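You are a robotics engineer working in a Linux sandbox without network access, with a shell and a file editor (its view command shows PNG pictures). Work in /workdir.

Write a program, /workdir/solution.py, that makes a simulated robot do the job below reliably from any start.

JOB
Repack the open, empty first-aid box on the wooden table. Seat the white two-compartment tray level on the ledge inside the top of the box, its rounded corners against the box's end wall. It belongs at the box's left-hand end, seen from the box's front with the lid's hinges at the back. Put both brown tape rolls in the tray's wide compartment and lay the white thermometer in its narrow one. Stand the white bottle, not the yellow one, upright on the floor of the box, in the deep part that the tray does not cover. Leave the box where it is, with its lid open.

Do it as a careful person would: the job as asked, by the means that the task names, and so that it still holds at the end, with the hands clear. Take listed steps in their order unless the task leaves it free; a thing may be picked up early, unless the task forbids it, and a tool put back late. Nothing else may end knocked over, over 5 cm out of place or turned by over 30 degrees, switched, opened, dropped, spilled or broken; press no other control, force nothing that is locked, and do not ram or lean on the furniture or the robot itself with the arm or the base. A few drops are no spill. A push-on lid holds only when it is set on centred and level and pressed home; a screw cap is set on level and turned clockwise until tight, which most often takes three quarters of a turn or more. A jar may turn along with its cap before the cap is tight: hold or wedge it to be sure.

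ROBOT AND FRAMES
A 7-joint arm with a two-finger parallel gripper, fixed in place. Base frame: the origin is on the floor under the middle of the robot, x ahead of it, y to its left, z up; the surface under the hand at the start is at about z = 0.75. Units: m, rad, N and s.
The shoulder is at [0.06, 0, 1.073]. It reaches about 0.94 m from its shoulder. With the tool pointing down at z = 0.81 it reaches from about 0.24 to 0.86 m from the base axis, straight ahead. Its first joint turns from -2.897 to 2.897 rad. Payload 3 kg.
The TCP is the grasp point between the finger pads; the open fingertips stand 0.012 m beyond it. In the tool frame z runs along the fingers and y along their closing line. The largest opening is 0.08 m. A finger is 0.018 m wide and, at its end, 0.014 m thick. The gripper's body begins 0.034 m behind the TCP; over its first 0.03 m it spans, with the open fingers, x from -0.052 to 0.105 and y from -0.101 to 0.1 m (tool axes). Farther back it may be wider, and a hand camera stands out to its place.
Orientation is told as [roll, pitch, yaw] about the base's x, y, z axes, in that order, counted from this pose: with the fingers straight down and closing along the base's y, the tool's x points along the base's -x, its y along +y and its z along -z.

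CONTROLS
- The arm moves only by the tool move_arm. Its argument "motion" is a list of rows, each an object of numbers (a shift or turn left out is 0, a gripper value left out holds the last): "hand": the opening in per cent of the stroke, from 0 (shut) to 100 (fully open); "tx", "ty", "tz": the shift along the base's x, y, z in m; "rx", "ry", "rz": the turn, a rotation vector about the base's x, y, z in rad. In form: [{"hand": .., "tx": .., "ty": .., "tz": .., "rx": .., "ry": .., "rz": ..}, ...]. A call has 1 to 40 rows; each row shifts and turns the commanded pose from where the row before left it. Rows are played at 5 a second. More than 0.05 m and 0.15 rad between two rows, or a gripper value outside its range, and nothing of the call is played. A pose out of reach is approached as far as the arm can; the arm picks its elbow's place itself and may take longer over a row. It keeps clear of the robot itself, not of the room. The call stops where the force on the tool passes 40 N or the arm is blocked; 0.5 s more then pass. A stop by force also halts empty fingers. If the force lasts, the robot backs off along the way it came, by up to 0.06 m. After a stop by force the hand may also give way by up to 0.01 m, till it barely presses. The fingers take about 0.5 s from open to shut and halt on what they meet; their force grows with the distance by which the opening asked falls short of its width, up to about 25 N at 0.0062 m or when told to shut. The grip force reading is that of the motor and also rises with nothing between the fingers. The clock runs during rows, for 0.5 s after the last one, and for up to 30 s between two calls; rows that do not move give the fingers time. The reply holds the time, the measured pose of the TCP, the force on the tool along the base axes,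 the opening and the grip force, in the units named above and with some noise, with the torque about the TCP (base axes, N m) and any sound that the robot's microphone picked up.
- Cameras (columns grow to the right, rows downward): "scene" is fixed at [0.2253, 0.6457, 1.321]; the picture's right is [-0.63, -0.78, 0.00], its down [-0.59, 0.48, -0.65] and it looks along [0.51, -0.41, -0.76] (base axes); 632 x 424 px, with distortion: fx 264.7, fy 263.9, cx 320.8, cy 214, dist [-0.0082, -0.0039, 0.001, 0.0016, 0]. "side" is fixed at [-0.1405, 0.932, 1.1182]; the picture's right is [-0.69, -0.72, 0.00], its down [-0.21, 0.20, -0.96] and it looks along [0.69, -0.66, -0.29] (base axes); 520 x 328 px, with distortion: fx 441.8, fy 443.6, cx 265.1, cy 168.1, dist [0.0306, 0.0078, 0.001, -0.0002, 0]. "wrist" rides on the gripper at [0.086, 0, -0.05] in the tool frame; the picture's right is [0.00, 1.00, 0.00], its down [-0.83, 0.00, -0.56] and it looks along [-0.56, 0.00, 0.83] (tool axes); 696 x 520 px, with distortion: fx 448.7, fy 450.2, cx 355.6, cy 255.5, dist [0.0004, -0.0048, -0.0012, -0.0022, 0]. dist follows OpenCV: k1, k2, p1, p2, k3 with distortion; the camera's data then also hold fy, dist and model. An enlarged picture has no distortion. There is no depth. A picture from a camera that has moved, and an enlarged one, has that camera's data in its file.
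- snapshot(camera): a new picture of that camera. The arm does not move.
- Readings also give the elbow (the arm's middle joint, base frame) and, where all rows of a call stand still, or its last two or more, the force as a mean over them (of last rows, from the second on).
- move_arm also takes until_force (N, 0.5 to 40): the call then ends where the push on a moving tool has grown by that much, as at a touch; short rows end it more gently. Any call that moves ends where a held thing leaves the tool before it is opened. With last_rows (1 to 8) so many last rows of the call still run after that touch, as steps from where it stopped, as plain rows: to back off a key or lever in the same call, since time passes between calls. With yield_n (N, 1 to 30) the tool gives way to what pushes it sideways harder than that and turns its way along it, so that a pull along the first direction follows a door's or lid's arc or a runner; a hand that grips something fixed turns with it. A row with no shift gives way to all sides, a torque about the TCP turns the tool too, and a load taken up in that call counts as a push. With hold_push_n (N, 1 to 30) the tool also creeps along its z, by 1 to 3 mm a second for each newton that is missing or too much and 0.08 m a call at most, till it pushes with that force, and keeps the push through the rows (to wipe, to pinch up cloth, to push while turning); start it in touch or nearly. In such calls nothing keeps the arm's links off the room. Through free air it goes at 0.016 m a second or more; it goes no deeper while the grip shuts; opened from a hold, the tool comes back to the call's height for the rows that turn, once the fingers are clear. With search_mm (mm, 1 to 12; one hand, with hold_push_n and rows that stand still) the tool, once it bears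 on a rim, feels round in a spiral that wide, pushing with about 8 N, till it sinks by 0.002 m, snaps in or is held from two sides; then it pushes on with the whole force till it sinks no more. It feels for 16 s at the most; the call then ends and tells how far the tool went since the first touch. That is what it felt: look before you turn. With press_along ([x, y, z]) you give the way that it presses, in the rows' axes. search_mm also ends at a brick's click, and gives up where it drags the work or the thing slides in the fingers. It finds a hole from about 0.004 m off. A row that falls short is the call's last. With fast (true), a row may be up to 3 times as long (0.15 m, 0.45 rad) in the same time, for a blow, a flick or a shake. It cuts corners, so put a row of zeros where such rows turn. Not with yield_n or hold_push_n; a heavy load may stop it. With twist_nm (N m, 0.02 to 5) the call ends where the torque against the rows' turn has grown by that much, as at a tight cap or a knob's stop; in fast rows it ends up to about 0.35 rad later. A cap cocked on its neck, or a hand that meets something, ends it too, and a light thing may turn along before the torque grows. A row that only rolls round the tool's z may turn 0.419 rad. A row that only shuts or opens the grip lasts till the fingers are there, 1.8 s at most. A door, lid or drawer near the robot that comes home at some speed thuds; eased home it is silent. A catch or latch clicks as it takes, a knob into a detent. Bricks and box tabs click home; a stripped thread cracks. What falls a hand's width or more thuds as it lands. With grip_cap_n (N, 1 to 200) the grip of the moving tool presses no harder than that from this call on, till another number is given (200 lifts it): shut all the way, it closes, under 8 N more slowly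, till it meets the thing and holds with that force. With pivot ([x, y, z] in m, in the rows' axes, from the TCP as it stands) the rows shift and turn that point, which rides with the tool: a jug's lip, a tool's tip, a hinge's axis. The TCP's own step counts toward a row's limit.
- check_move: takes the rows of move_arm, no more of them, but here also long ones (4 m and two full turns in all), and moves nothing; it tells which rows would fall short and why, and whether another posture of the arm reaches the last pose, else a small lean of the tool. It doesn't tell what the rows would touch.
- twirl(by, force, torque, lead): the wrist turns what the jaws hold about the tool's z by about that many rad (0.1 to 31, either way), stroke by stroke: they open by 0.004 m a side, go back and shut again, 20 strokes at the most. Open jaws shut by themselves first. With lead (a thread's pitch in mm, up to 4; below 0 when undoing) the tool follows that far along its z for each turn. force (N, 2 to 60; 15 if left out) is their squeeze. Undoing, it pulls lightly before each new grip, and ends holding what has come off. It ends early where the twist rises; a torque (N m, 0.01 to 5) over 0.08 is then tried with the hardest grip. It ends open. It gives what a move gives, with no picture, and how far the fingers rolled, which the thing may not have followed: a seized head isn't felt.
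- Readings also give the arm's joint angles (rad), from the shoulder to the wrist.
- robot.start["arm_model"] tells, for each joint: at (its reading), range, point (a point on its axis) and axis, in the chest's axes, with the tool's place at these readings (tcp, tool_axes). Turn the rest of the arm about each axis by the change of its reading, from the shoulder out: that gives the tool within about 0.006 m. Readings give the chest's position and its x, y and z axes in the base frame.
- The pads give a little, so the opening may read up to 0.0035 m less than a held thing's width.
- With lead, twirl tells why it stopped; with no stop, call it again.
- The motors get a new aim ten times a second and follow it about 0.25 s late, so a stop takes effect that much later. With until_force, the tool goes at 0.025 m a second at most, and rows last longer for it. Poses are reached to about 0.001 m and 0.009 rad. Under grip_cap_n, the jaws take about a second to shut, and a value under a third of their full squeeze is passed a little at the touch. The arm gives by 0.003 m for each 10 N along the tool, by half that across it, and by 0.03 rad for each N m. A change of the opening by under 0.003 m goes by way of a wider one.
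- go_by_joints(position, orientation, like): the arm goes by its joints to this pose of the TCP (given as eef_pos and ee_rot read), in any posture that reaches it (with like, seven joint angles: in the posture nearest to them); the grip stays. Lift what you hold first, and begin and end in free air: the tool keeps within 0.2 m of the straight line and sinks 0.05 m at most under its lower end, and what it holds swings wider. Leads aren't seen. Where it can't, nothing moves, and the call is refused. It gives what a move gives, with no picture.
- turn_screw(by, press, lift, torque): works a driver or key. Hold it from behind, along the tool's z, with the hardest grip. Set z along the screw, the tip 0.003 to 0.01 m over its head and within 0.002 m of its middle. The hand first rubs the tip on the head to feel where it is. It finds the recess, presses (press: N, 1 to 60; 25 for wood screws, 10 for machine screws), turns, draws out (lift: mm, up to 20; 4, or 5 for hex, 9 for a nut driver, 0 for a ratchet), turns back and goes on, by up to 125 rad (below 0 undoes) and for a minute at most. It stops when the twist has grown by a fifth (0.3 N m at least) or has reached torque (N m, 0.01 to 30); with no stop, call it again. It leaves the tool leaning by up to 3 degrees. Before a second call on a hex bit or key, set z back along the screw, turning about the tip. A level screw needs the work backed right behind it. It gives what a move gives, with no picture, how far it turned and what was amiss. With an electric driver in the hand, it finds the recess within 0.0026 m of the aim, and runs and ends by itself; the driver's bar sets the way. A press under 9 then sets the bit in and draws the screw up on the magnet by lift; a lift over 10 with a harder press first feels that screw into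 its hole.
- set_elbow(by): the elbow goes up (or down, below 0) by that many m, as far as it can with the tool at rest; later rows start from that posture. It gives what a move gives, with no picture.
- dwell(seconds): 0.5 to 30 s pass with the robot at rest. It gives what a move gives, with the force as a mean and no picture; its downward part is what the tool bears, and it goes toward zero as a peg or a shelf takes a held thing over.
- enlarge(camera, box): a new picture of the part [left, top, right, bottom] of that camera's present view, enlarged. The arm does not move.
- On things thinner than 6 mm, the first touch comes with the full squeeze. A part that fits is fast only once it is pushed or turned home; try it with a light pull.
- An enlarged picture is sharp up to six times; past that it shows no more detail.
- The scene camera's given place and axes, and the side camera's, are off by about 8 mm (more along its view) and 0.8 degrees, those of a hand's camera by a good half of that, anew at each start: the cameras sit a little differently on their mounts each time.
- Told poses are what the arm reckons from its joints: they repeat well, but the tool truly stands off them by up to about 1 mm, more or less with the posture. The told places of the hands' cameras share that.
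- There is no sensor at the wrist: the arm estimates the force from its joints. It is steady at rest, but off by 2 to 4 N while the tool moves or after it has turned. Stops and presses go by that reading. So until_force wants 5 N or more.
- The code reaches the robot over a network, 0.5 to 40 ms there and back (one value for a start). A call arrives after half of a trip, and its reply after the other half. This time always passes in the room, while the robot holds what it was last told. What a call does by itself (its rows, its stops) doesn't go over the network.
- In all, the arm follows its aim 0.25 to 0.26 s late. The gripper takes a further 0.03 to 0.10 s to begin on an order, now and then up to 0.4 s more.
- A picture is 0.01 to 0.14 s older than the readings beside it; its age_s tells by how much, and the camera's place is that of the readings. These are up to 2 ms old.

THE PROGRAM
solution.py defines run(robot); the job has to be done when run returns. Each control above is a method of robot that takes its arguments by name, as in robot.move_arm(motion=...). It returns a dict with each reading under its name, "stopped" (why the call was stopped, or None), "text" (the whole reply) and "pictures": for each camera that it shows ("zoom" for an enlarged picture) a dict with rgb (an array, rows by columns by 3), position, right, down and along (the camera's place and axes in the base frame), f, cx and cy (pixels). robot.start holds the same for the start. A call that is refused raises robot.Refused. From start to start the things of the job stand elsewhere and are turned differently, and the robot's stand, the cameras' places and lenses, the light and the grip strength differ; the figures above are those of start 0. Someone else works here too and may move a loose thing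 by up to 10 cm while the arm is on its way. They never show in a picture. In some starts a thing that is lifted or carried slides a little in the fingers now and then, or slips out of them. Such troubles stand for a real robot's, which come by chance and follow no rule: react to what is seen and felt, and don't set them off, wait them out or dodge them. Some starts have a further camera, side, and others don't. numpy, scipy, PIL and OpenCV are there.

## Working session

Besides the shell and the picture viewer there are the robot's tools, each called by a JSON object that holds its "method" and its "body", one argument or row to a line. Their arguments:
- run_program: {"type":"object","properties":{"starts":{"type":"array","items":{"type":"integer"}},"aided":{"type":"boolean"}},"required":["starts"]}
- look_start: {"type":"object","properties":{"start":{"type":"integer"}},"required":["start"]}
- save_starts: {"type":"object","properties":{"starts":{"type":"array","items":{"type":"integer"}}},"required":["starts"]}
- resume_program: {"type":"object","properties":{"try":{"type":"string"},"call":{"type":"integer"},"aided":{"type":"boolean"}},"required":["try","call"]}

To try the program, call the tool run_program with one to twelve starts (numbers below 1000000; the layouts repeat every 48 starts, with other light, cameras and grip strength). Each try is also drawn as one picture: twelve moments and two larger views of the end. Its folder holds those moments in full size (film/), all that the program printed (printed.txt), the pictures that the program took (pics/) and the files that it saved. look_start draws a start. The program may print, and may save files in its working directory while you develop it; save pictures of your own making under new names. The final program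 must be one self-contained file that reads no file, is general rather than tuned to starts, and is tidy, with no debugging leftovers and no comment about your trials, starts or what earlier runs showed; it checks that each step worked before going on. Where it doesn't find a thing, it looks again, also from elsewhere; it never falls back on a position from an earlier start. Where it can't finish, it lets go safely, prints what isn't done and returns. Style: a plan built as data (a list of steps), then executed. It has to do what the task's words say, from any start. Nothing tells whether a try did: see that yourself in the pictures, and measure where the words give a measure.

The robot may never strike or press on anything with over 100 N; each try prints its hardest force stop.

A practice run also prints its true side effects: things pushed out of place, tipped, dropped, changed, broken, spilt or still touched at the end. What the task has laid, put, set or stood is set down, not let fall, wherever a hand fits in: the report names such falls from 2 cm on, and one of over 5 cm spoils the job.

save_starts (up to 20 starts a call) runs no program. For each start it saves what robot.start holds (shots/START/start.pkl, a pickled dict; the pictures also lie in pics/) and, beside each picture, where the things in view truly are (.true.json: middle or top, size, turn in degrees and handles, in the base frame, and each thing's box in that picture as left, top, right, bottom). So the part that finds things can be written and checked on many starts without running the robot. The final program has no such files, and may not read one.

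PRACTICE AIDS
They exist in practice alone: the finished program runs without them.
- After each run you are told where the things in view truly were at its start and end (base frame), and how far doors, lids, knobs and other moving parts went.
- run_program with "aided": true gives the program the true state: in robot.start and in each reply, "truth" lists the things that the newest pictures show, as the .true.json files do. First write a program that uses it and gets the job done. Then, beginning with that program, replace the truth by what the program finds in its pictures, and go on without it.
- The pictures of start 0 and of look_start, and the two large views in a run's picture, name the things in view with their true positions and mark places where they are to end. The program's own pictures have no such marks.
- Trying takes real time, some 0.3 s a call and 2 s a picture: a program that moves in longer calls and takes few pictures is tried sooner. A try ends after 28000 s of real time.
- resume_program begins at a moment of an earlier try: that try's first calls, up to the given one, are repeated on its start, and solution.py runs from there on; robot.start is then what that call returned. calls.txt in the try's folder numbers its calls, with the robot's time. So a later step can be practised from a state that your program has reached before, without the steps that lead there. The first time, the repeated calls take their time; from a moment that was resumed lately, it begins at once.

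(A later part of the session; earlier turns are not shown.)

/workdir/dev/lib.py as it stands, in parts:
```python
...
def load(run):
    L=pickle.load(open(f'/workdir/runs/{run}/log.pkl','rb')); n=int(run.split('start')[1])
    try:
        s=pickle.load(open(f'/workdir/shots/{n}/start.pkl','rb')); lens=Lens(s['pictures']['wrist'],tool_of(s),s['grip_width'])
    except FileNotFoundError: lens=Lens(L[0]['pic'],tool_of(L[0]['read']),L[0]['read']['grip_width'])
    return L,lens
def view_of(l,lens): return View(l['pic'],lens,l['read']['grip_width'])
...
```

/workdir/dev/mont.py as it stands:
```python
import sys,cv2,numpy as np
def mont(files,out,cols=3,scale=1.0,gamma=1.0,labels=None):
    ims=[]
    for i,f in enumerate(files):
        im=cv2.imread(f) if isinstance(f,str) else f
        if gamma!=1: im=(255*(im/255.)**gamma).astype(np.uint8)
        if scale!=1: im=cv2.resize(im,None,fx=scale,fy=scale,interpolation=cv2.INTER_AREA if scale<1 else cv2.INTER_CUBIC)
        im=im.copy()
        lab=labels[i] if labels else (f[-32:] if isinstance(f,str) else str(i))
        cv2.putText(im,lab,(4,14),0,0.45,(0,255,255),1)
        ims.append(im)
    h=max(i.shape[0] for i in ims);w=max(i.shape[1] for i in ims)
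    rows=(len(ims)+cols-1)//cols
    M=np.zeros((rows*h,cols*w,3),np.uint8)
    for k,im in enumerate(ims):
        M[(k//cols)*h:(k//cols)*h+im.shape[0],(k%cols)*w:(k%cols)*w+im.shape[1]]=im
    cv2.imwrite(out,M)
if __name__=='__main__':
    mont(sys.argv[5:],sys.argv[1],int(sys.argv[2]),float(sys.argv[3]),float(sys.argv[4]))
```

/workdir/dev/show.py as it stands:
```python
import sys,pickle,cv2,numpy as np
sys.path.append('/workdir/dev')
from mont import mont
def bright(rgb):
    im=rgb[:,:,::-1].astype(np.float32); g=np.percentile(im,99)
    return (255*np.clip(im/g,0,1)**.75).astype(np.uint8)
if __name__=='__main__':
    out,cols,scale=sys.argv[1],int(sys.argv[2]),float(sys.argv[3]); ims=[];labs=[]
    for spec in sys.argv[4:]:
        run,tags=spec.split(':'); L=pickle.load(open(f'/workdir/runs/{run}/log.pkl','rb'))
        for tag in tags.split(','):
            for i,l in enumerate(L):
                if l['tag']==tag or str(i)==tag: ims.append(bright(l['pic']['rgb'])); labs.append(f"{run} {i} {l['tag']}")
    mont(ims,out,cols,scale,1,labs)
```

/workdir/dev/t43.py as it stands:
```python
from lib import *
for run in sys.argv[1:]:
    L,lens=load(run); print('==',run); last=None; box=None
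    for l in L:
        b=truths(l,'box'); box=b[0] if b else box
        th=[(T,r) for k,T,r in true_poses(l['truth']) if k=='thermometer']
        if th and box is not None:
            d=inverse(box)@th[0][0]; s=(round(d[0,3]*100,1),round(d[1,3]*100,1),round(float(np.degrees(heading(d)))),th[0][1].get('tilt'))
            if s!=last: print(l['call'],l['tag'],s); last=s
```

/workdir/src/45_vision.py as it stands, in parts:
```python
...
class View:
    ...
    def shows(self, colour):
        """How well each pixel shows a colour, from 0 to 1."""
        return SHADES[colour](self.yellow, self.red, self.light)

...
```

{"method": "run_program", "body": {
  "starts": [2,5,7,11,17,19],
  "aided": true
}}

```text
start 2: the program ran to its end; ended at 234 s after 140 calls; force stops 0; side effects: none; picture: runs/038_start2/film.png
truly, at the start (base frame, m): lift-out tray middle [0.574, 0.249, 0.766], turned 58.0 degrees; first-aid box ledge top [0.777, 0.294, 0.814], turned -89.0 degrees; plaster tape roll middle [0.531, 0.438, 0.762], turned -147.0 degrees; wide tray well top [0.563, 0.232, 0.753], turned 58.0 degrees; plaster tape roll middle [0.301, 0.602, 0.762], turned -2.0 degrees; digital thermometer middle [0.385, 0.531, 0.755], turned 99.0 degrees; narrow tray well top [0.595, 0.283, 0.753], turned 58.0 degrees; alcohol bottle middle [0.307, 0.484, 0.806], turned 114.0 degrees; first-aid box well top [0.779, 0.183, 0.753], turned -89.0 degrees; bottle cap middle [0.76, -0.043, 0.839], turned -58.0 degrees; clear case lid middle [0.56, -0.148, 0.778], turned to -0.0 degrees (shut 0.0, open 95.0); carton flap middle [0.649, -0.12, 0.771], turned to -0.0 degrees (shut 0.0, open 88.0); paper scrap middle [0.578, -0.033, 0.754], its own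 corners [[0.557, -0.039, 0.75], [0.589, -0.052, 0.75], [0.593, -0.03, 0.755], [0.568, -0.014, 0.75]], 100% lying open; iodine swab sachet middle [0.57, -0.131, 0.758]; alcohol swab sachet middle [0.575, -0.125, 0.756]; clear plastic case middle [0.559, -0.148, 0.761], turned -118.0 degrees
truly, at the end (base frame, m): lift-out tray middle [0.777, 0.294, 0.831], turned -89.0 degrees; first-aid box ledge top [0.777, 0.295, 0.814], turned -90.0 degrees; plaster tape roll middle [0.531, 0.438, 0.762], turned -147.0 degrees; wide tray well top [0.777, 0.314, 0.817], turned -89.0 degrees; plaster tape roll middle [0.301, 0.602, 0.762], turned -2.0 degrees; digital thermometer middle [0.769, 0.255, 0.823], turned -175.0 degrees; narrow tray well top [0.778, 0.254, 0.817], turned -89.0 degrees; alcohol bottle middle [0.372, 0.342, 0.806], turned 163.0 degrees; first-aid box well top [0.778, 0.184, 0.753], turned -90.0 degrees; bottle cap middle [0.372, 0.342, 0.857], turned 163.0 degrees; long wrapped bandage middle [0.516, 0.084, 0.762]; torn foil wrapper middle [0.612, 0.031, 0.753], its own corners [[0.592, 0.102, 0.75], [0.531, 0.041, 0.762], [0.636, -0.049, 0.77], [0.684, 0.022, 0.759]], 100% lying open; torn paper sleeve middle [0.641, 0.064, 0.754], its own corners [[0.612, 0.088, 0.754], [0.63, 0.032, 0.759], [0.674, 0.042, 0.765], [0.654, 0.098, 0.76]], 100% lying open; paper scrap middle [0.578, -0.033, 0.754], its own corners [[0.557, -0.039, 0.75], [0.589, -0.052, 0.75], [0.593, -0.03, 0.755], [0.568, -0.014, 0.75]], 100% lying open; bottle cap middle [0.76, -0.043, 0.839], turned -58.0 degrees; clear case lid middle [0.56, -0.148, 0.778], turned to -0.0 degrees (shut 0.0, open 95.0)
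truly, parts that move: clear case lid turns from 0 (shut) to 95 (open) degrees: -0 at the start, -0 to -0 on the way, -0 at the end; carton flap turns from 0 (shut) to 88 (open) degrees: -0 at the start, -0 to -0 on the way, -0 at the end; red latch turns from 0 (shut) to 70 (open) degrees: 70.7 at the start, 70.7 to 70.7 on the way, 70.7 at the end; first-aid box lid turns from 0 (shut) to 90 (open) degrees: 107.7 at the start, 107.7 to 108.1 on the way, 108.1 at the end; red carry handle turns from 0 (shut) to 90 (open) degrees: 0.3 at the start, 0.3 to 0.3 on the way, 0.3 at the end; thermometer button slides from 0 (shut) to 1 (open) mm: -0 at the start, -0 to -0 on the way, -0 at the end
The box is packed.

start 5: the program ran to its end; ended at 301 s after 206 calls; force stops 0; side effects: thermometer was dropped, not set down; digital thermometer was let fall 6 cm into its place; picture: runs/038_start5/film.png
truly, at the start (base frame, m): lift-out tray middle [0.515, 0.394, 0.766], turned -172.0 degrees; first-aid box ledge top [0.777, 0.294, 0.814], turned -89.0 degrees; plaster tape roll middle [0.472, 0.626, 0.762], turned 17.0 degrees; wide tray well top [0.535, 0.397, 0.753], turned -172.0 degrees; plaster tape roll middle [0.444, 0.169, 0.762], turned 16.0 degrees; digital thermometer middle [0.341, 0.362, 0.755], turned -118.0 degrees; narrow tray well top [0.475, 0.389, 0.753], turned -172.0 degrees; alcohol bottle middle [0.251, 0.4, 0.806], turned -43.0 degrees; clear case lid middle [0.56, -0.148, 0.778], turned to -0.0 degrees (shut 0.0, open 95.0); iodine swab sachet middle [0.57, -0.131, 0.758]; clear plastic case middle [0.559, -0.148, 0.761], turned -118.0 degrees; alcohol swab sachet middle [0.546, -0.173, 0.756]; paper scrap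 middle [0.578, -0.033, 0.754], its own corners [[0.557, -0.039, 0.75], [0.589, -0.052, 0.75], [0.593, -0.03, 0.755], [0.568, -0.014, 0.75]], 100% lying open; alcohol swab sachet middle [0.575, -0.125, 0.756]; long wrapped bandage middle [0.516, 0.084, 0.762]; cough syrup carton middle [0.615, -0.184, 0.771], turned -28.0 degrees
truly, at the end (base frame, m): lift-out tray middle [0.776, 0.294, 0.831], turned -89.0 degrees; first-aid box ledge top [0.776, 0.295, 0.814], turned -90.0 degrees; plaster tape roll middle [0.472, 0.626, 0.762], turned 17.0 degrees; wide tray well top [0.776, 0.314, 0.817], turned -89.0 degrees; plaster tape roll middle [0.444, 0.169, 0.762], turned 16.0 degrees; digital thermometer middle [0.643, 0.206, 0.755], turned -80.0 degrees; narrow tray well top [0.777, 0.254, 0.817], turned -89.0 degrees; alcohol bottle middle [0.251, 0.4, 0.806], turned -43.0 degrees; long wrapped bandage middle [0.516, 0.084, 0.762]; torn foil wrapper middle [0.612, 0.031, 0.753], its own corners [[0.592, 0.102, 0.75], [0.531, 0.041, 0.762], [0.636, -0.049, 0.77], [0.684, 0.022, 0.759]], 100% lying open; torn paper sleeve middle [0.641, 0.064, 0.754], its own corners [[0.612, 0.088, 0.754], [0.63, 0.032, 0.759], [0.674, 0.042, 0.765], [0.654, 0.098, 0.76]], 100% lying open; thermometer button middle [0.634, 0.259, 0.762], slid to -0.0 (shut 0.0, open 0.001); paper scrap middle [0.578, -0.033, 0.754], its own corners [[0.557, -0.039, 0.75], [0.589, -0.052, 0.75], [0.593, -0.03, 0.755], [0.568, -0.014, 0.75]], 100% lying open; bottle cap middle [0.251, 0.4, 0.857], turned -43.0 degrees; bottle cap middle [0.76, -0.043, 0.839], turned -58.0 degrees; clear case lid middle [0.56, -0.148, 0.778], turned to -0.0 degrees (shut 0.0, open 95.0)
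truly, parts that move: clear case lid turns from 0 (shut) to 95 (open) degrees: -0 at the start, -0 to -0 on the way, -0 at the end; thermometer button slides from 0 (shut) to 1 (open) mm: -0 at the start, -0 to -0 on the way, -0 at the end; red latch turns from 0 (shut) to 70 (open) degrees: 70.7 at the start, 70.7 to 70.7 on the way, 70.7 at the end; first-aid box lid turns from 0 (shut) to 90 (open) degrees: 107.7 at the start, 107.7 to 108.8 on the way, 108.8 at the end; red carry handle turns from 0 (shut) to 90 (open) degrees: 0.3 at the start, 0.3 to 0.3 on the way, 0.3 at the end
Not done: lay the thermometer in the narrow compartment.

start 7: the program ran to its end; ended at 298 s after 178 calls; force stops 0; side effects: none; picture: runs/038_start7/film.png
truly, at the start (base frame, m): lift-out tray middle [0.54, 0.27, 0.766], turned -90.0 degrees; first-aid box ledge top [0.777, 0.294, 0.814], turned -89.0 degrees; plaster tape roll middle [0.556, 0.4, 0.762], turned 23.0 degrees; wide tray well top [0.54, 0.29, 0.753], turned -90.0 degrees; plaster tape roll middle [0.317, 0.455, 0.762], turned -6.0 degrees; digital thermometer middle [0.425, 0.481, 0.755], turned 59.0 degrees; narrow tray well top [0.54, 0.23, 0.753], turned -90.0 degrees; alcohol bottle middle [0.42, 0.153, 0.806], turned -143.0 degrees; clear case lid middle [0.559, -0.148, 0.778], turned to -0.0 degrees (shut 0.0, open 95.0); bottle cap middle [0.42, 0.153, 0.857], turned -143.0 degrees; paper scrap middle [0.578, -0.033, 0.754], its own corners [[0.557, -0.039, 0.75], [0.589, -0.052, 0.75], [0.593, -0.03, 0.755], [0.568, -0.014, 0.75]], 100% lying open; iodine swab sachet middle [0.57, -0.131, 0.758]; alcohol swab sachet middle [0.575, -0.125, 0.756]; clear plastic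 case middle [0.559, -0.148, 0.761], turned -118.0 degrees; alcohol swab sachet middle [0.546, -0.173, 0.756]; carton flap middle [0.649, -0.121, 0.771], turned to -0.0 degrees (shut 0.0, open 88.0)
truly, at the end (base frame, m): lift-out tray middle [0.776, 0.295, 0.831], turned -89.0 degrees; first-aid box ledge top [0.776, 0.296, 0.814], turned -90.0 degrees; plaster tape roll middle [0.556, 0.4, 0.762], turned 23.0 degrees; wide tray well top [0.775, 0.315, 0.817], turned -89.0 degrees; plaster tape roll middle [0.317, 0.455, 0.762], turned -6.0 degrees; digital thermometer middle [0.768, 0.255, 0.823], turned -180.0 degrees; narrow tray well top [0.777, 0.255, 0.817], turned -89.0 degrees; alcohol bottle middle [0.42, 0.153, 0.806], turned -143.0 degrees; bottle cap middle [0.42, 0.153, 0.857], turned -143.0 degrees; long wrapped bandage middle [0.517, 0.084, 0.762]; torn foil wrapper middle [0.612, 0.031, 0.753], its own corners [[0.592, 0.101, 0.75], [0.531, 0.041, 0.762], [0.636, -0.049, 0.77], [0.684, 0.022, 0.759]], 100% lying open; torn paper sleeve middle [0.641, 0.064, 0.754], its own corners [[0.612, 0.088, 0.754], [0.63, 0.032, 0.759], [0.674, 0.042, 0.765], [0.654, 0.098, 0.76]], 100% lying open; paper scrap middle [0.578, -0.033, 0.754], its own corners [[0.557, -0.039, 0.75], [0.589, -0.052, 0.75], [0.593, -0.03, 0.755], [0.568, -0.014, 0.75]], 100% lying open; bottle cap middle [0.76, -0.043, 0.839], turned -58.0 degrees; clear case lid middle [0.559, -0.148, 0.778], turned to -0.0 degrees (shut 0.0, open 95.0); short wrapped bandage middle [0.671, -0.055, 0.763]
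truly, parts that move: clear case lid turns from 0 (shut) to 95 (open) degrees: -0 at the start, -0 to -0 on the way, -0 at the end; carton flap turns from 0 (shut) to 88 (open) degrees: -0 at the start, -0 to -0 on the way, -0 at the end; thermometer button slides from 0 (shut) to 1 (open) mm: -0 at the start, -0 to -0 on the way, -0 at the end; red latch turns from 0 (shut) to 70 (open) degrees: 70.7 at the start, 70.7 to 70.7 on the way, 70.7 at the end; first-aid box lid turns from 0 (shut) to 90 (open) degrees: 107.7 at the start, 107.7 to 109 on the way, 109 at the end; red carry handle turns from 0 (shut) to 90 (open) degrees: 0.3 at the start, 0.3 to 0.3 on the way, 0.3 at the end
The box is packed.

start 11: the program ran to its end; ended at 997 s after 532 calls; force stops 0; side effects: none; picture: runs/038_start11/film.png
truly, at the start (base frame, m): lift-out tray middle [0.539, 0.359, 0.766], turned 90.0 degrees; first-aid box ledge top [0.777, 0.344, 0.814], turned -89.0 degrees; plaster tape roll middle [0.578, 0.508, 0.762], turned 152.0 degrees; wide tray well top [0.539, 0.339, 0.753], turned 90.0 degrees; plaster tape roll middle [0.355, 0.281, 0.762], turned 105.0 degrees; digital thermometer middle [0.455, 0.561, 0.755], turned 40.0 degrees; narrow tray well top [0.539, 0.399, 0.753], turned 90.0 degrees; alcohol bottle middle [0.412, 0.117, 0.806], turned -89.0 degrees; first-aid box well top [0.779, 0.233, 0.753], turned -89.0 degrees; bottle cap middle [0.412, 0.117, 0.857], turned -89.0 degrees; thermometer button middle [0.414, 0.526, 0.762], slid to -0.0 (shut 0.0, open 0.001)
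truly, at the end (base frame, m): lift-out tray middle [0.779, 0.345, 0.831], turned -89.0 degrees; first-aid box ledge top [0.778, 0.346, 0.814], turned -90.0 degrees; plaster tape roll middle [0.578, 0.508, 0.762], turned 152.0 degrees; wide tray well top [0.778, 0.365, 0.817], turned -89.0 degrees; plaster tape roll middle [0.355, 0.281, 0.762], turned 105.0 degrees; digital thermometer middle [0.771, 0.305, 0.823], turned 180.0 degrees; narrow tray well top [0.779, 0.305, 0.817], turned -89.0 degrees; alcohol bottle middle [0.412, 0.117, 0.806], turned -89.0 degrees; bottle cap middle [0.412, 0.117, 0.857], turned -89.0 degrees; long wrapped bandage middle [0.516, 0.134, 0.762]; torn foil wrapper middle [0.612, 0.081, 0.753], its own corners [[0.592, 0.152, 0.75], [0.531, 0.091, 0.762], [0.636, 0.001, 0.77], [0.684, 0.072, 0.759]], 100% lying open; paper scrap middle [0.578, 0.017, 0.754], its own corners [[0.557, 0.011, 0.75], [0.589, -0.002, 0.75], [0.593, 0.02, 0.755], [0.568, 0.036, 0.75]], 100% lying open; torn paper sleeve middle [0.641, 0.114, 0.754], its own corners [[0.612, 0.138, 0.754], [0.63, 0.082, 0.759], [0.674, 0.092, 0.765], [0.654, 0.148, 0.76]], 100% lying open; clear case lid middle [0.56, -0.098, 0.778], turned to -0.0 degrees (shut 0.0, open 95.0); bottle cap middle [0.76, 0.007, 0.839], turned -58.0 degrees; alcohol swab sachet middle [0.575, -0.075, 0.756]
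truly, parts that move: thermometer button slides from 0 (shut) to 1 (open) mm: -0 at the start, -0 to -0 on the way, -0 at the end; clear case lid turns from 0 (shut) to 95 (open) degrees: -0 at the start, -0 to -0 on the way, -0 at the end; red latch turns from 0 (shut) to 70 (open) degrees: 70.7 at the start, 70.7 to 70.7 on the way, 70.7 at the end; first-aid box lid turns from 0 (shut) to 90 (open) degrees: 107.7 at the start, 107.7 to 107.9 on the way, 107.9 at the end; red carry handle turns from 0 (shut) to 90 (open) degrees: 0.3 at the start, 0.3 to 0.3 on the way, 0.3 at the end
The box is packed.

start 17: the program ran to its end; ended at 226 s after 135 calls; force stops 0; side effects: none; picture: runs/038_start17/film.png
truly, at the start (base frame, m): lift-out tray middle [0.6, 0.2, 0.766], turned -92.0 degrees; first-aid box ledge top [0.827, 0.244, 0.814], turned -89.0 degrees; plaster tape roll middle [0.669, 0.497, 0.762], turned -40.0 degrees; wide tray well top [0.601, 0.22, 0.753], turned -92.0 degrees; plaster tape roll middle [0.326, 0.284, 0.762], turned -35.0 degrees; digital thermometer middle [0.386, 0.404, 0.755], turned -77.0 degrees; narrow tray well top [0.599, 0.16, 0.753], turned -92.0 degrees; alcohol bottle middle [0.359, 0.089, 0.806], turned 132.0 degrees; first-aid box well top [0.829, 0.133, 0.753], turned -89.0 degrees; bottle cap middle [0.359, 0.089, 0.857], turned 132.0 degrees; long wrapped bandage middle [0.567, 0.034, 0.762]; clear case lid middle [0.609, -0.198, 0.778], turned to -0.0 degrees (shut 0.0, open 95.0); paper scrap middle [0.628, -0.083, 0.754], its own corners [[0.607, -0.089, 0.75], [0.639, -0.102, 0.75], [0.643, -0.08, 0.755], [0.618, -0.064, 0.75]], 100% lying open; iodine swab sachet middle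 [0.62, -0.181, 0.758]; clear plastic case middle [0.609, -0.198, 0.761], turned -118.0 degrees; alcohol swab sachet middle [0.625, -0.175, 0.756]
truly, at the end (base frame, m): lift-out tray middle [0.828, 0.244, 0.831], turned -89.0 degrees; first-aid box ledge top [0.827, 0.245, 0.814], turned -90.0 degrees; plaster tape roll middle [0.669, 0.497, 0.762], turned -40.0 degrees; wide tray well top [0.827, 0.264, 0.817], turned -89.0 degrees; plaster tape roll middle [0.326, 0.284, 0.762], turned -35.0 degrees; digital thermometer middle [0.822, 0.204, 0.823], turned -179.0 degrees; narrow tray well top [0.828, 0.204, 0.817], turned -89.0 degrees; alcohol bottle middle [0.359, 0.089, 0.806], turned 132.0 degrees; first-aid box well top [0.828, 0.134, 0.753], turned -90.0 degrees; bottle cap middle [0.359, 0.089, 0.857], turned 132.0 degrees; long wrapped bandage middle [0.567, 0.034, 0.762]; torn foil wrapper middle [0.662, -0.019, 0.753], its own corners [[0.642, 0.051, 0.75], [0.581, -0.009, 0.762], [0.686, -0.099, 0.77], [0.734, -0.028, 0.759]], 100% lying open; torn paper sleeve middle [0.691, 0.014, 0.754], its own corners [[0.662, 0.038, 0.754], [0.68, -0.018, 0.759], [0.724, -0.008, 0.765], [0.704, 0.047, 0.76]], 100% lying open; paper scrap middle [0.628, -0.083, 0.754], its own corners [[0.607, -0.089, 0.75], [0.639, -0.102, 0.75], [0.643, -0.08, 0.755], [0.618, -0.064, 0.75]], 100% lying open
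truly, parts that move: clear case lid turns from 0 (shut) to 95 (open) degrees: -0 at the start, -0 to -0 on the way, -0 at the end; thermometer button slides from 0 (shut) to 1 (open) mm: -0 at the start, -0 to -0 on the way, -0 at the end; red latch turns from 0 (shut) to 70 (open) degrees: 70.7 at the start, 70.7 to 70.7 on the way, 70.7 at the end; first-aid box lid turns from 0 (shut) to 90 (open) degrees: 107.7 at the start, 107.7 to 108.1 on the way, 108.1 at the end; red carry handle turns from 0 (shut) to 90 (open) degrees: 0.3 at the start, 0.3 to 0.3 on the way, 0.3 at the end
The box is packed.

start 19: the program ran to its end; ended at 1066 s after 525 calls; force stops 0; side effects: thermometer was dropped, not set down; digital thermometer was let fall 7 cm into its place; picture: runs/038_start19/film.png
truly, at the start (base frame, m): lift-out tray middle [0.614, 0.307, 0.766], turned -24.0 degrees; first-aid box ledge top [0.827, 0.344, 0.814], turned -89.0 degrees; plaster tape roll middle [0.612, 0.654, 0.762], turned -50.0 degrees; wide tray well top [0.596, 0.315, 0.753], turned -24.0 degrees; plaster tape roll middle [0.358, 0.475, 0.762], turned 11.0 degrees; digital thermometer middle [0.345, 0.674, 0.755], turned 157.0 degrees; narrow tray well top [0.651, 0.291, 0.753], turned -24.0 degrees; alcohol bottle middle [0.349, 0.545, 0.806], turned 66.0 degrees; clear case lid middle [0.61, -0.098, 0.778], turned to -0.0 degrees (shut 0.0, open 95.0); alcohol swab sachet middle [0.596, -0.123, 0.756]; clear plastic case middle [0.609, -0.098, 0.761], turned -118.0 degrees; iodine swab sachet middle [0.62, -0.081, 0.758]; alcohol swab sachet middle [0.625, -0.075, 0.756]; long wrapped bandage middle [0.566, 0.134, 0.762]; paper scrap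 middle [0.628, 0.017, 0.754], its own corners [[0.607, 0.011, 0.75], [0.639, -0.002, 0.75], [0.643, 0.02, 0.755], [0.618, 0.036, 0.75]], 100% lying open; cough syrup carton middle [0.665, -0.134, 0.771], turned -28.0 degrees
truly, at the end (base frame, m): lift-out tray middle [0.828, 0.343, 0.831], turned -89.0 degrees; first-aid box ledge top [0.828, 0.345, 0.814], turned -90.0 degrees; plaster tape roll middle [0.612, 0.654, 0.762], turned -50.0 degrees; wide tray well top [0.828, 0.363, 0.817], turned -89.0 degrees; plaster tape roll middle [0.358, 0.475, 0.762], turned 11.0 degrees; digital thermometer middle [0.697, 0.316, 0.755], turned -92.0 degrees; narrow tray well top [0.829, 0.303, 0.817], turned -89.0 degrees; alcohol bottle middle [0.349, 0.545, 0.806], turned 66.0 degrees; long wrapped bandage middle [0.566, 0.134, 0.762]; torn foil wrapper middle [0.662, 0.081, 0.753], its own corners [[0.642, 0.152, 0.75], [0.581, 0.091, 0.762], [0.686, 0.001, 0.77], [0.734, 0.072, 0.759]], 100% lying open; paper scrap middle [0.628, 0.017, 0.754], its own corners [[0.607, 0.011, 0.75], [0.639, -0.002, 0.75], [0.643, 0.02, 0.755], [0.618, 0.036, 0.75]], 100% lying open; torn paper sleeve middle [0.691, 0.114, 0.754], its own corners [[0.662, 0.138, 0.754], [0.68, 0.082, 0.759], [0.724, 0.092, 0.765], [0.704, 0.148, 0.76]], 100% lying open; bottle cap middle [0.349, 0.545, 0.857], turned 66.0 degrees
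truly, parts that move: clear case lid turns from 0 (shut) to 95 (open) degrees: -0 at the start, -0 to -0 on the way, -0 at the end; red latch turns from 0 (shut) to 70 (open) degrees: 70.7 at the start, 70.7 to 70.7 on the way, 70.7 at the end; first-aid box lid turns from 0 (shut) to 90 (open) degrees: 107.7 at the start, 107.6 to 107.8 on the way, 107.6 at the end; red carry handle turns from 0 (shut) to 90 (open) degrees: 0.3 at the start, 0.3 to 0.3 on the way, 0.3 at the end; thermometer button slides from 0 (shut) to 1 (open) mm: -0 at the start, -0 to -0 on the way, -0 at the end
Not done: lay the thermometer in the narrow compartment.
```

```bash
cd /workdir && (cd dev; python3 t43.py 038_start2 038_start5 038_start7 038_start11 038_start17 038_start19 | sed 's/np.float64//g'); for s in 11 19; do echo "== $s"; awk '/CHAOS/{f=1} f' runs/038_start$s/notes.txt | grep -vE "best_move|unmoved|seat off|sight (box|tray)|way_out|feel_down|out of reach" | sed -n 1,45p | sed 's/  */ /g' | cut -c1-130; done
```

```text
== 038_start2
3 survey  ((-29.9), (-38.8), -172, 0)
65 look_into_box  ((-29.1), (-39.2), -171, 0)
103 take thermometer ((-25.4), (-33.4), -174, 0)
129 set_down thermometer ((-1.3), (-0.5), -89, 21)
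139 look_into_box  ((-1.5), (-0.8), -85, 0)
== 038_start5
3 survey  ((-13.1), (-43.5), -29, 0)
66 look_into_box  ((-12.2), (-43.5), -28, 0)
88 search thermometer ((3.4), (-13.3), 10, 0)
== 038_start7
3 survey  ((-24.8), (-34.9), 148, 0)
89 look_into_box  ((-24.0), (-35.1), 149, 0)
114 search thermometer ((-10.7), (-14.3), -148, 0)
137 set_down thermometer ((-29.1), (-21.3), 60, 0)
145 search thermometer ((-29.2), (-21.3), 60, 0)
167 set_down thermometer ((-1.5), (-0.7), -89, 21)
177 look_into_box  ((-1.4), (-0.8), -90, 0)
== 038_start11
3 survey  ((-27.8), (-31.8), 129, 0)
77 look_into_box  ((-27.0), (-32.3), 130, 0)
101 search thermometer ((5.6), (-14.4), -140, 0)
121 search thermometer ((7.8), (-16.2), -109, 0)
136 set_down thermometer ((-12.9), (-39.1), 60, 0)
164 set_down thermometer ((-1.4), (-0.4), -90, 21)
172 search thermometer ((-12.9), (-39.0), 59, 0)
194 set_down thermometer ((-1.5), (-0.4), -90, 21)
202 search thermometer ((-13.0), (-38.9), 58, 0)
224 set_down thermometer ((-1.6), (-0.6), -90, 21)
232 search thermometer ((-13.0), (-38.9), 58, 0)
254 set_down thermometer ((-1.5), (-0.4), -90, 21)
262 search thermometer ((-13.1), (-38.9), 58, 0)
284 set_down thermometer ((-1.4), (-0.6), -89, 21)
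292 search thermometer ((-13.1), (-38.8), 58, 0)
314 set_down thermometer ((-1.4), (-0.5), -90, 21)
322 search thermometer ((-13.2), (-38.9), 58, 0)
342 set_down thermometer ((-1.5), (-0.4), -90, 21)
350 search thermometer ((-13.3), (-38.9), 58, 0)
372 set_down thermometer ((-1.4), (-0.4), -90, 21)
380 search thermometer ((-13.3), (-38.8), 58, 0)
402 set_down thermometer ((-1.5), (-0.5), -90, 21)
410 search thermometer ((-13.4), (-38.8), 58, 0)
430 set_down thermometer ((-1.4), (-0.5), -90, 21)
438 search thermometer ((-13.5), (-38.8), 57, 0)
460 set_down thermometer ((-1.4), (-0.4), -90, 21)
468 search thermometer ((-13.5), (-38.7), 57, 0)
490 set_down thermometer ((-1.4), (-0.5), -90, 21)
498 search thermometer ((-13.5), (-38.6), 57, 0)
520 set_down thermometer ((-1.4), (-0.4), -90, 21)
531 look_into_box  ((-1.4), (-0.7), -90, 0)
== 038_start17
3 survey  ((-22.3), (-43.8), 12, 0)
67 look_into_box  ((-21.4), (-44.1), 13, 0)
90 search thermometer ((-0.2), (-13.9), 27, 0)
108 search thermometer ((0.8), (-15.2), 66, 0)
124 set_down thermometer ((-1.4), (-0.4), -89, 21)
134 look_into_box  ((-1.4), (-0.5), -89, 0)
== 038_start19
3 survey  ((-39.3), (-47.6), -114, 0)
61 look_into_box  ((-39.2), (-47.6), -114, 0)
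86 search thermometer ((-0.0), (-13.3), -5, 0)
106 search thermometer ((-2.8), (-13.0), -3, 0)
114 approach thermometer ((-2.6), (-13.1), -2, 0)
== 11
 91 161s p21 CHAOS near [ 5.5 -14.7 8.5]
 96 171s p21 put_back thermometer
 96 171s p21 let_go thermometer
Setback: chaos.
 98 174s p21 search thermometer
 101 179s p22 sight thermometer thermometer: True match 0.90 n 1 err [ 0.8 -1. 0.5] yaw -0.7 tilt 0/0
 101 179s p22 look_into_box 
 104 183s p23 make_room thermometer
 104 183s p23 best_nudge thermometer: at [ 5.6 -14.5] hand [ 42. -22.9 14. ] z [ 0. 0. -1.] way [ 0. 60.]
 104 183s p23 nudge thermometer
 104 183s p23 approach thermometer
 104 183s p23 best_nudge thermometer: at [ 5.6 -14.5] hand [ 42. -22.9 14. ] z [ 0. 0. -1.] way [ 0. 60.]
 107 189s p24 sight thermometer thermometer: True match 0.83 n 2 err [ 0.7 -1.2 0.5] yaw -0.9 tilt 0/0
 107 189s p24 best_nudge thermometer: at [ 5.6 -14.5] hand [ 42. -22.9 14. ] z [ 0. 0. -1.] way [-0. 60.]
 118 204s p25 search thermometer
 121 207s p26 sight thermometer thermometer: True match 0.90 n 1 err [ 0.4 -1.5 0.5] yaw -0.1 tilt 0/0
 121 207s p26 make_room thermometer
 121 207s p26 approach thermometer
 124 212s p27 sight thermometer thermometer: True match 0.85 n 2 err [-0.2 -1. 0.5] yaw -0.4 tilt 0/0
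 124 212s p27 take thermometer
 132 220s p29 way_inward thermometer: [0. 0. 0.]
 133 222s p29 set_down thermometer
 [call 138 t=234.2] stopped=stopped in row 10: the force on the tool changed by as much as was asked; the commanded pose now lies 
 138 234s p30 let_go thermometer
 140 237s p30 search thermometer
 143 242s p31 sight thermometer thermometer: True match 0.90 n 1 err [-0. 2. 0.5] yaw -0.3 tilt 0/0
 143 242s p31 look_into_box 
 146 247s p32 approach thermometer
 149 252s p33 sight thermometer thermometer: True match 0.94 n 2 err [1.6 1. 0.5] yaw 0.1 tilt 0/0
 149 252s p33 take thermometer
 159 262s p35 way_inward thermometer: [0. 0. 0.]
 160 263s p35 set_down thermometer
 164 274s p36 put_back thermometer
 167 292s p36 let_go thermometer
Setback: the thermometer has shifted in the fingers.
 169 295s p36 search thermometer
 172 299s p37 sight thermometer thermometer: True match 0.91 n 1 err [0.2 1.9 0.5] yaw 0.1 tilt 0/0
 172 299s p37 look_into_box 
 175 303s p38 approach thermometer
 178 308s p39 sight thermometer thermometer: True match 0.92 n 2 err [1.5 1.2 0.5] yaw 0.3 tilt 0/0
 178 308s p39 take thermometer
 189 319s p41 way_inward thermometer: [0. 0. 0.]
 190 321s p41 set_down thermometer
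 194 332s p42 put_back thermometer
 197 349s p42 let_go thermometer
== 19
 76 152s p18 CHAOS near [ -0.1 -13.3 8. ]
 81 164s p18 put_back thermometer
 81 164s p18 let_go thermometer
Setback: chaos.
 83 167s p18 search thermometer
 86 171s p19 sight thermometer thermometer: True match 0.91 n 1 err [1.7 0.5 0.5] yaw 0.4 tilt 0/0
 86 171s p19 look_into_box 
 89 175s p20 make_room thermometer
 89 175s p20 best_nudge thermometer: at [ -0. -13.3] hand [83.3 0. 16.2] z [ 0.1 0.3 -1. ] way [-35. 0.]
 89 175s p20 nudge thermometer
 89 175s p20 approach thermometer
 89 175s p20 best_nudge thermometer: at [ -0. -13.3] hand [83.3 0. 16.2] z [ 0.1 0.3 -1. ] way [-35. 0.]
 92 181s p21 sight thermometer thermometer: True match 0.84 n 2 err [1. 0.5 0.5] yaw 0.5 tilt 0/0
 92 181s p21 best_nudge thermometer: at [ -0.1 -13.3] hand [83.3 -0. 16.2] z [ 0.1 0.3 -1. ] way [-35. -0.]
 103 194s p22 search thermometer
 106 199s p23 sight thermometer thermometer: True match 0.91 n 1 err [1.1 1. 0.5] yaw -0.3 tilt 0/0
 106 199s p23 make_room thermometer
 106 199s p23 best_nudge thermometer: at [ -2.9 -13. ] hand [-52. 21.8 16.8] z [ 0. 0.5 -0.9] way [ 0. -60.]
 106 199s p23 nudge thermometer
 106 199s p23 approach thermometer
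 106 199s p23 best_nudge thermometer: at [ -2.9 -13. ] hand [-52. 21.8 16.8] z [ 0. 0.5 -0.9] way [ 0. -60.]
 109 210s p24 sight thermometer thermometer: True match 0.80 n 2 err [0.8 1. 0.5] yaw -0.5 tilt 0/0
 109 210s p24 best_nudge thermometer: at [ -2.9 -13. ] hand [-52. 21.8 16.8] z [ 0. 0.5 -0.9] way [ 0. -60.]
Setback: the thermometer has moved.
 114 214s p25 search thermometer
 117 222s p26 sight thermometer thermometer: True match 0.91 n 1 err [1. 1.1 0.5] yaw -0.3 tilt 0/0
 117 222s p26 make_room thermometer
 117 222s p26 best_nudge thermometer: at [ -2.9 -13. ] hand [-52. 21.8 16.8] z [ 0. 0.5 -0.9] way [ 0. -60.]
 117 222s p26 nudge thermometer
 117 222s p26 approach thermometer
 117 222s p26 best_nudge thermometer: at [ -2.9 -13. ] hand [-52. 21.8 16.8] z [ 0. 0.5 -0.9] way [ 0. -60.]
 120 233s p27 sight thermometer thermometer: True match 0.79 n 2 err [0.7 1.1 0.5] yaw -0.6 tilt 0/0
 120 233s p27 best_nudge thermometer: at [ -2.9 -13. ] hand [-52. 21.8 16.8] z [ 0. 0.5 -0.9] way [ -0. -60.]
Setback: the thermometer has moved.
 126 238s p28 search thermometer
 129 246s p29 sight thermometer thermometer: True match 0.93 n 1 err [1.3 1.1 0.5] yaw -0.3 tilt 0/0
 129 246s p29 make_room thermometer
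 129 246s p29 best_nudge thermometer: at [ -2.8 -13. ] hand [-52. 21.8 16.8] z [ 0. 0.5 -0.9] way [ 0. -60.]
 129 246s p29 nudge thermometer
 129 246s p29 approach thermometer
 129 246s p29 best_nudge thermometer: at [ -2.8 -13. ] hand [-52. 21.8 16.8] z [ 0. 0.5 -0.9] way [ 0. -60.]
 132 257s p30 sight thermometer thermometer: True match 0.83 n 2 err [0.7 1.1 0.5] yaw -0.5 tilt 0/0
 132 257s p30 best_nudge thermometer: at [ -2.9 -13. ] hand [-52. 21.8 16.8] z [ 0. 0.5 -0.9] way [ -0. -60.]
Setback: the thermometer has moved.
 138 262s p31 search thermometer
```

```bash
cd /workdir/dev && cat > t44.py <<'PYEOF'
from lib import *
L,lens=load('038_start11')
ims=[]
for l in L:
    if l['call'] in range(157,166) or l['call'] in range(512,523):
        v=view_of(l,lens); im=np.ascontiguousarray(bright(l['pic']['rgb'])); b=v.shows('blue')
        im2=im.copy(); im2[b>.5]=(0,0,255); print(l['call'],l['tag'],b.sum())
        ims.append(im2)
L,lens=load('038_start19')
for l in L:
    if l['call'] in range(108,116): print(l['call'],l['tag']); ims.append(np.ascontiguousarray(bright(l['pic']['rgb'])))
ims=[cv2.resize(i,None,fx=.75,fy=.75) for i in ims]
while len(ims)%3: ims.append(ims[0]*0)
cv2.imwrite('/workdir/view/a.png',np.vstack([np.hstack(ims[k:k+3]) for k in range(0,len(ims),3)]))
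PYEOF
python3 t44.py; grep -n -B1 -A1 "has moved" ../runs/038_start19/notes.txt | head -8 | cut -c1-150;  grep -n "unmoved" ../runs/038_start19/notes.txt | sed -n 5,9p; grep -n -A28 "def shows" ../src/45_vision.py
```

```text
158 take thermometer 1747.9014
164 set_down thermometer 3401.3271
514 take thermometer 1908.5664
520 set_down thermometer 2752.3594
109 approach thermometer
114 approach thermometer
92- 114   214s p25     unmoved? match 0.00/0.48 shift 0.0 n 104 err [0.8 1.  0.5] yaw -0.5 tilt 0/0
93:Setback: the thermometer has moved.
94- 114   214s p25 search thermometer
--
106- 126   238s p28     unmoved? match 0.00/0.48 shift 0.0 n 106 err [0.7 1.1 0.5] yaw -0.6 tilt 0/0
107:Setback: the thermometer has moved.
108- 126   238s p28 search thermometer
--
78:  98   186s p22     unmoved? match 0.77/0.50 shift 1.0 n 120 err [1.  0.5 0.5] yaw 0.5 tilt 0/0
92: 114   214s p25     unmoved? match 0.00/0.48 shift 0.0 n 104 err [0.8 1.  0.5] yaw -0.5 tilt 0/0
106: 126   238s p28     unmoved? match 0.00/0.48 shift 0.0 n 106 err [0.7 1.1 0.5] yaw -0.6 tilt 0/0
120: 138   262s p31     unmoved? match 0.00/0.50 shift 0.0 n 106 err [0.7 1.1 0.5] yaw -0.5 tilt 0/0
134: 150   286s p34     unmoved? match 0.00/0.50 shift 0.0 n 104 err [0.6 1.  0.5] yaw -0.7 tilt 0/0
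63:    def shows(self, colour):
64-        """How well each pixel shows a colour, from 0 to 1."""
65-        return SHADES[colour](self.yellow, self.red, self.light)
66-
67-    @property
68-    def camera(self):
69-        return self.told @ self.lens.error
70-
71-    @property
72-    def tool(self):
73-        return self.told @ inverse(self.lens.seat)
74-
75-    def project(self, points):
76-        camera = self.camera
77-        local = (points - camera[:3, 3]) @ camera[:3, :3]
78-        depth = np.maximum(local[..., 2], 1e-3)
79-        x, y = np.clip(local[..., 0] / depth, -2, 2), np.clip(local[..., 1] / depth, -2, 2)
80-        k1, k2, p1, p2, _ = self.distortion
81-        r = x * x + y * y
82-        gain = 1 + k1 * r + k2 * r * r
83-        return np.stack([x * gain + 2 * p1 * x * y + p2 * (r + 2 * x * x),
84-                         y * gain + 2 * p2 * x * y + p1 * (r + 2 * y * y)], -1) * self.focal + self.centre
85-
86-    def on_level(self, pixels, z):
87-        """Where the rays through pixels meet a level plane."""
88-        flat = cv2.undistortPoints(((pixels - self.centre) / self.focal)[None], np.eye(3), self.distortion)
89-        rays = np.c_[flat.reshape(-1, 2), np.ones(len(pixels))] @ self.camera[:3, :3].T
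90-        return self.camera[:3, 3] + rays * (z - self.camera[2, 3]) / np.minimum(rays[:, 2:], -1e-3)
91-
```

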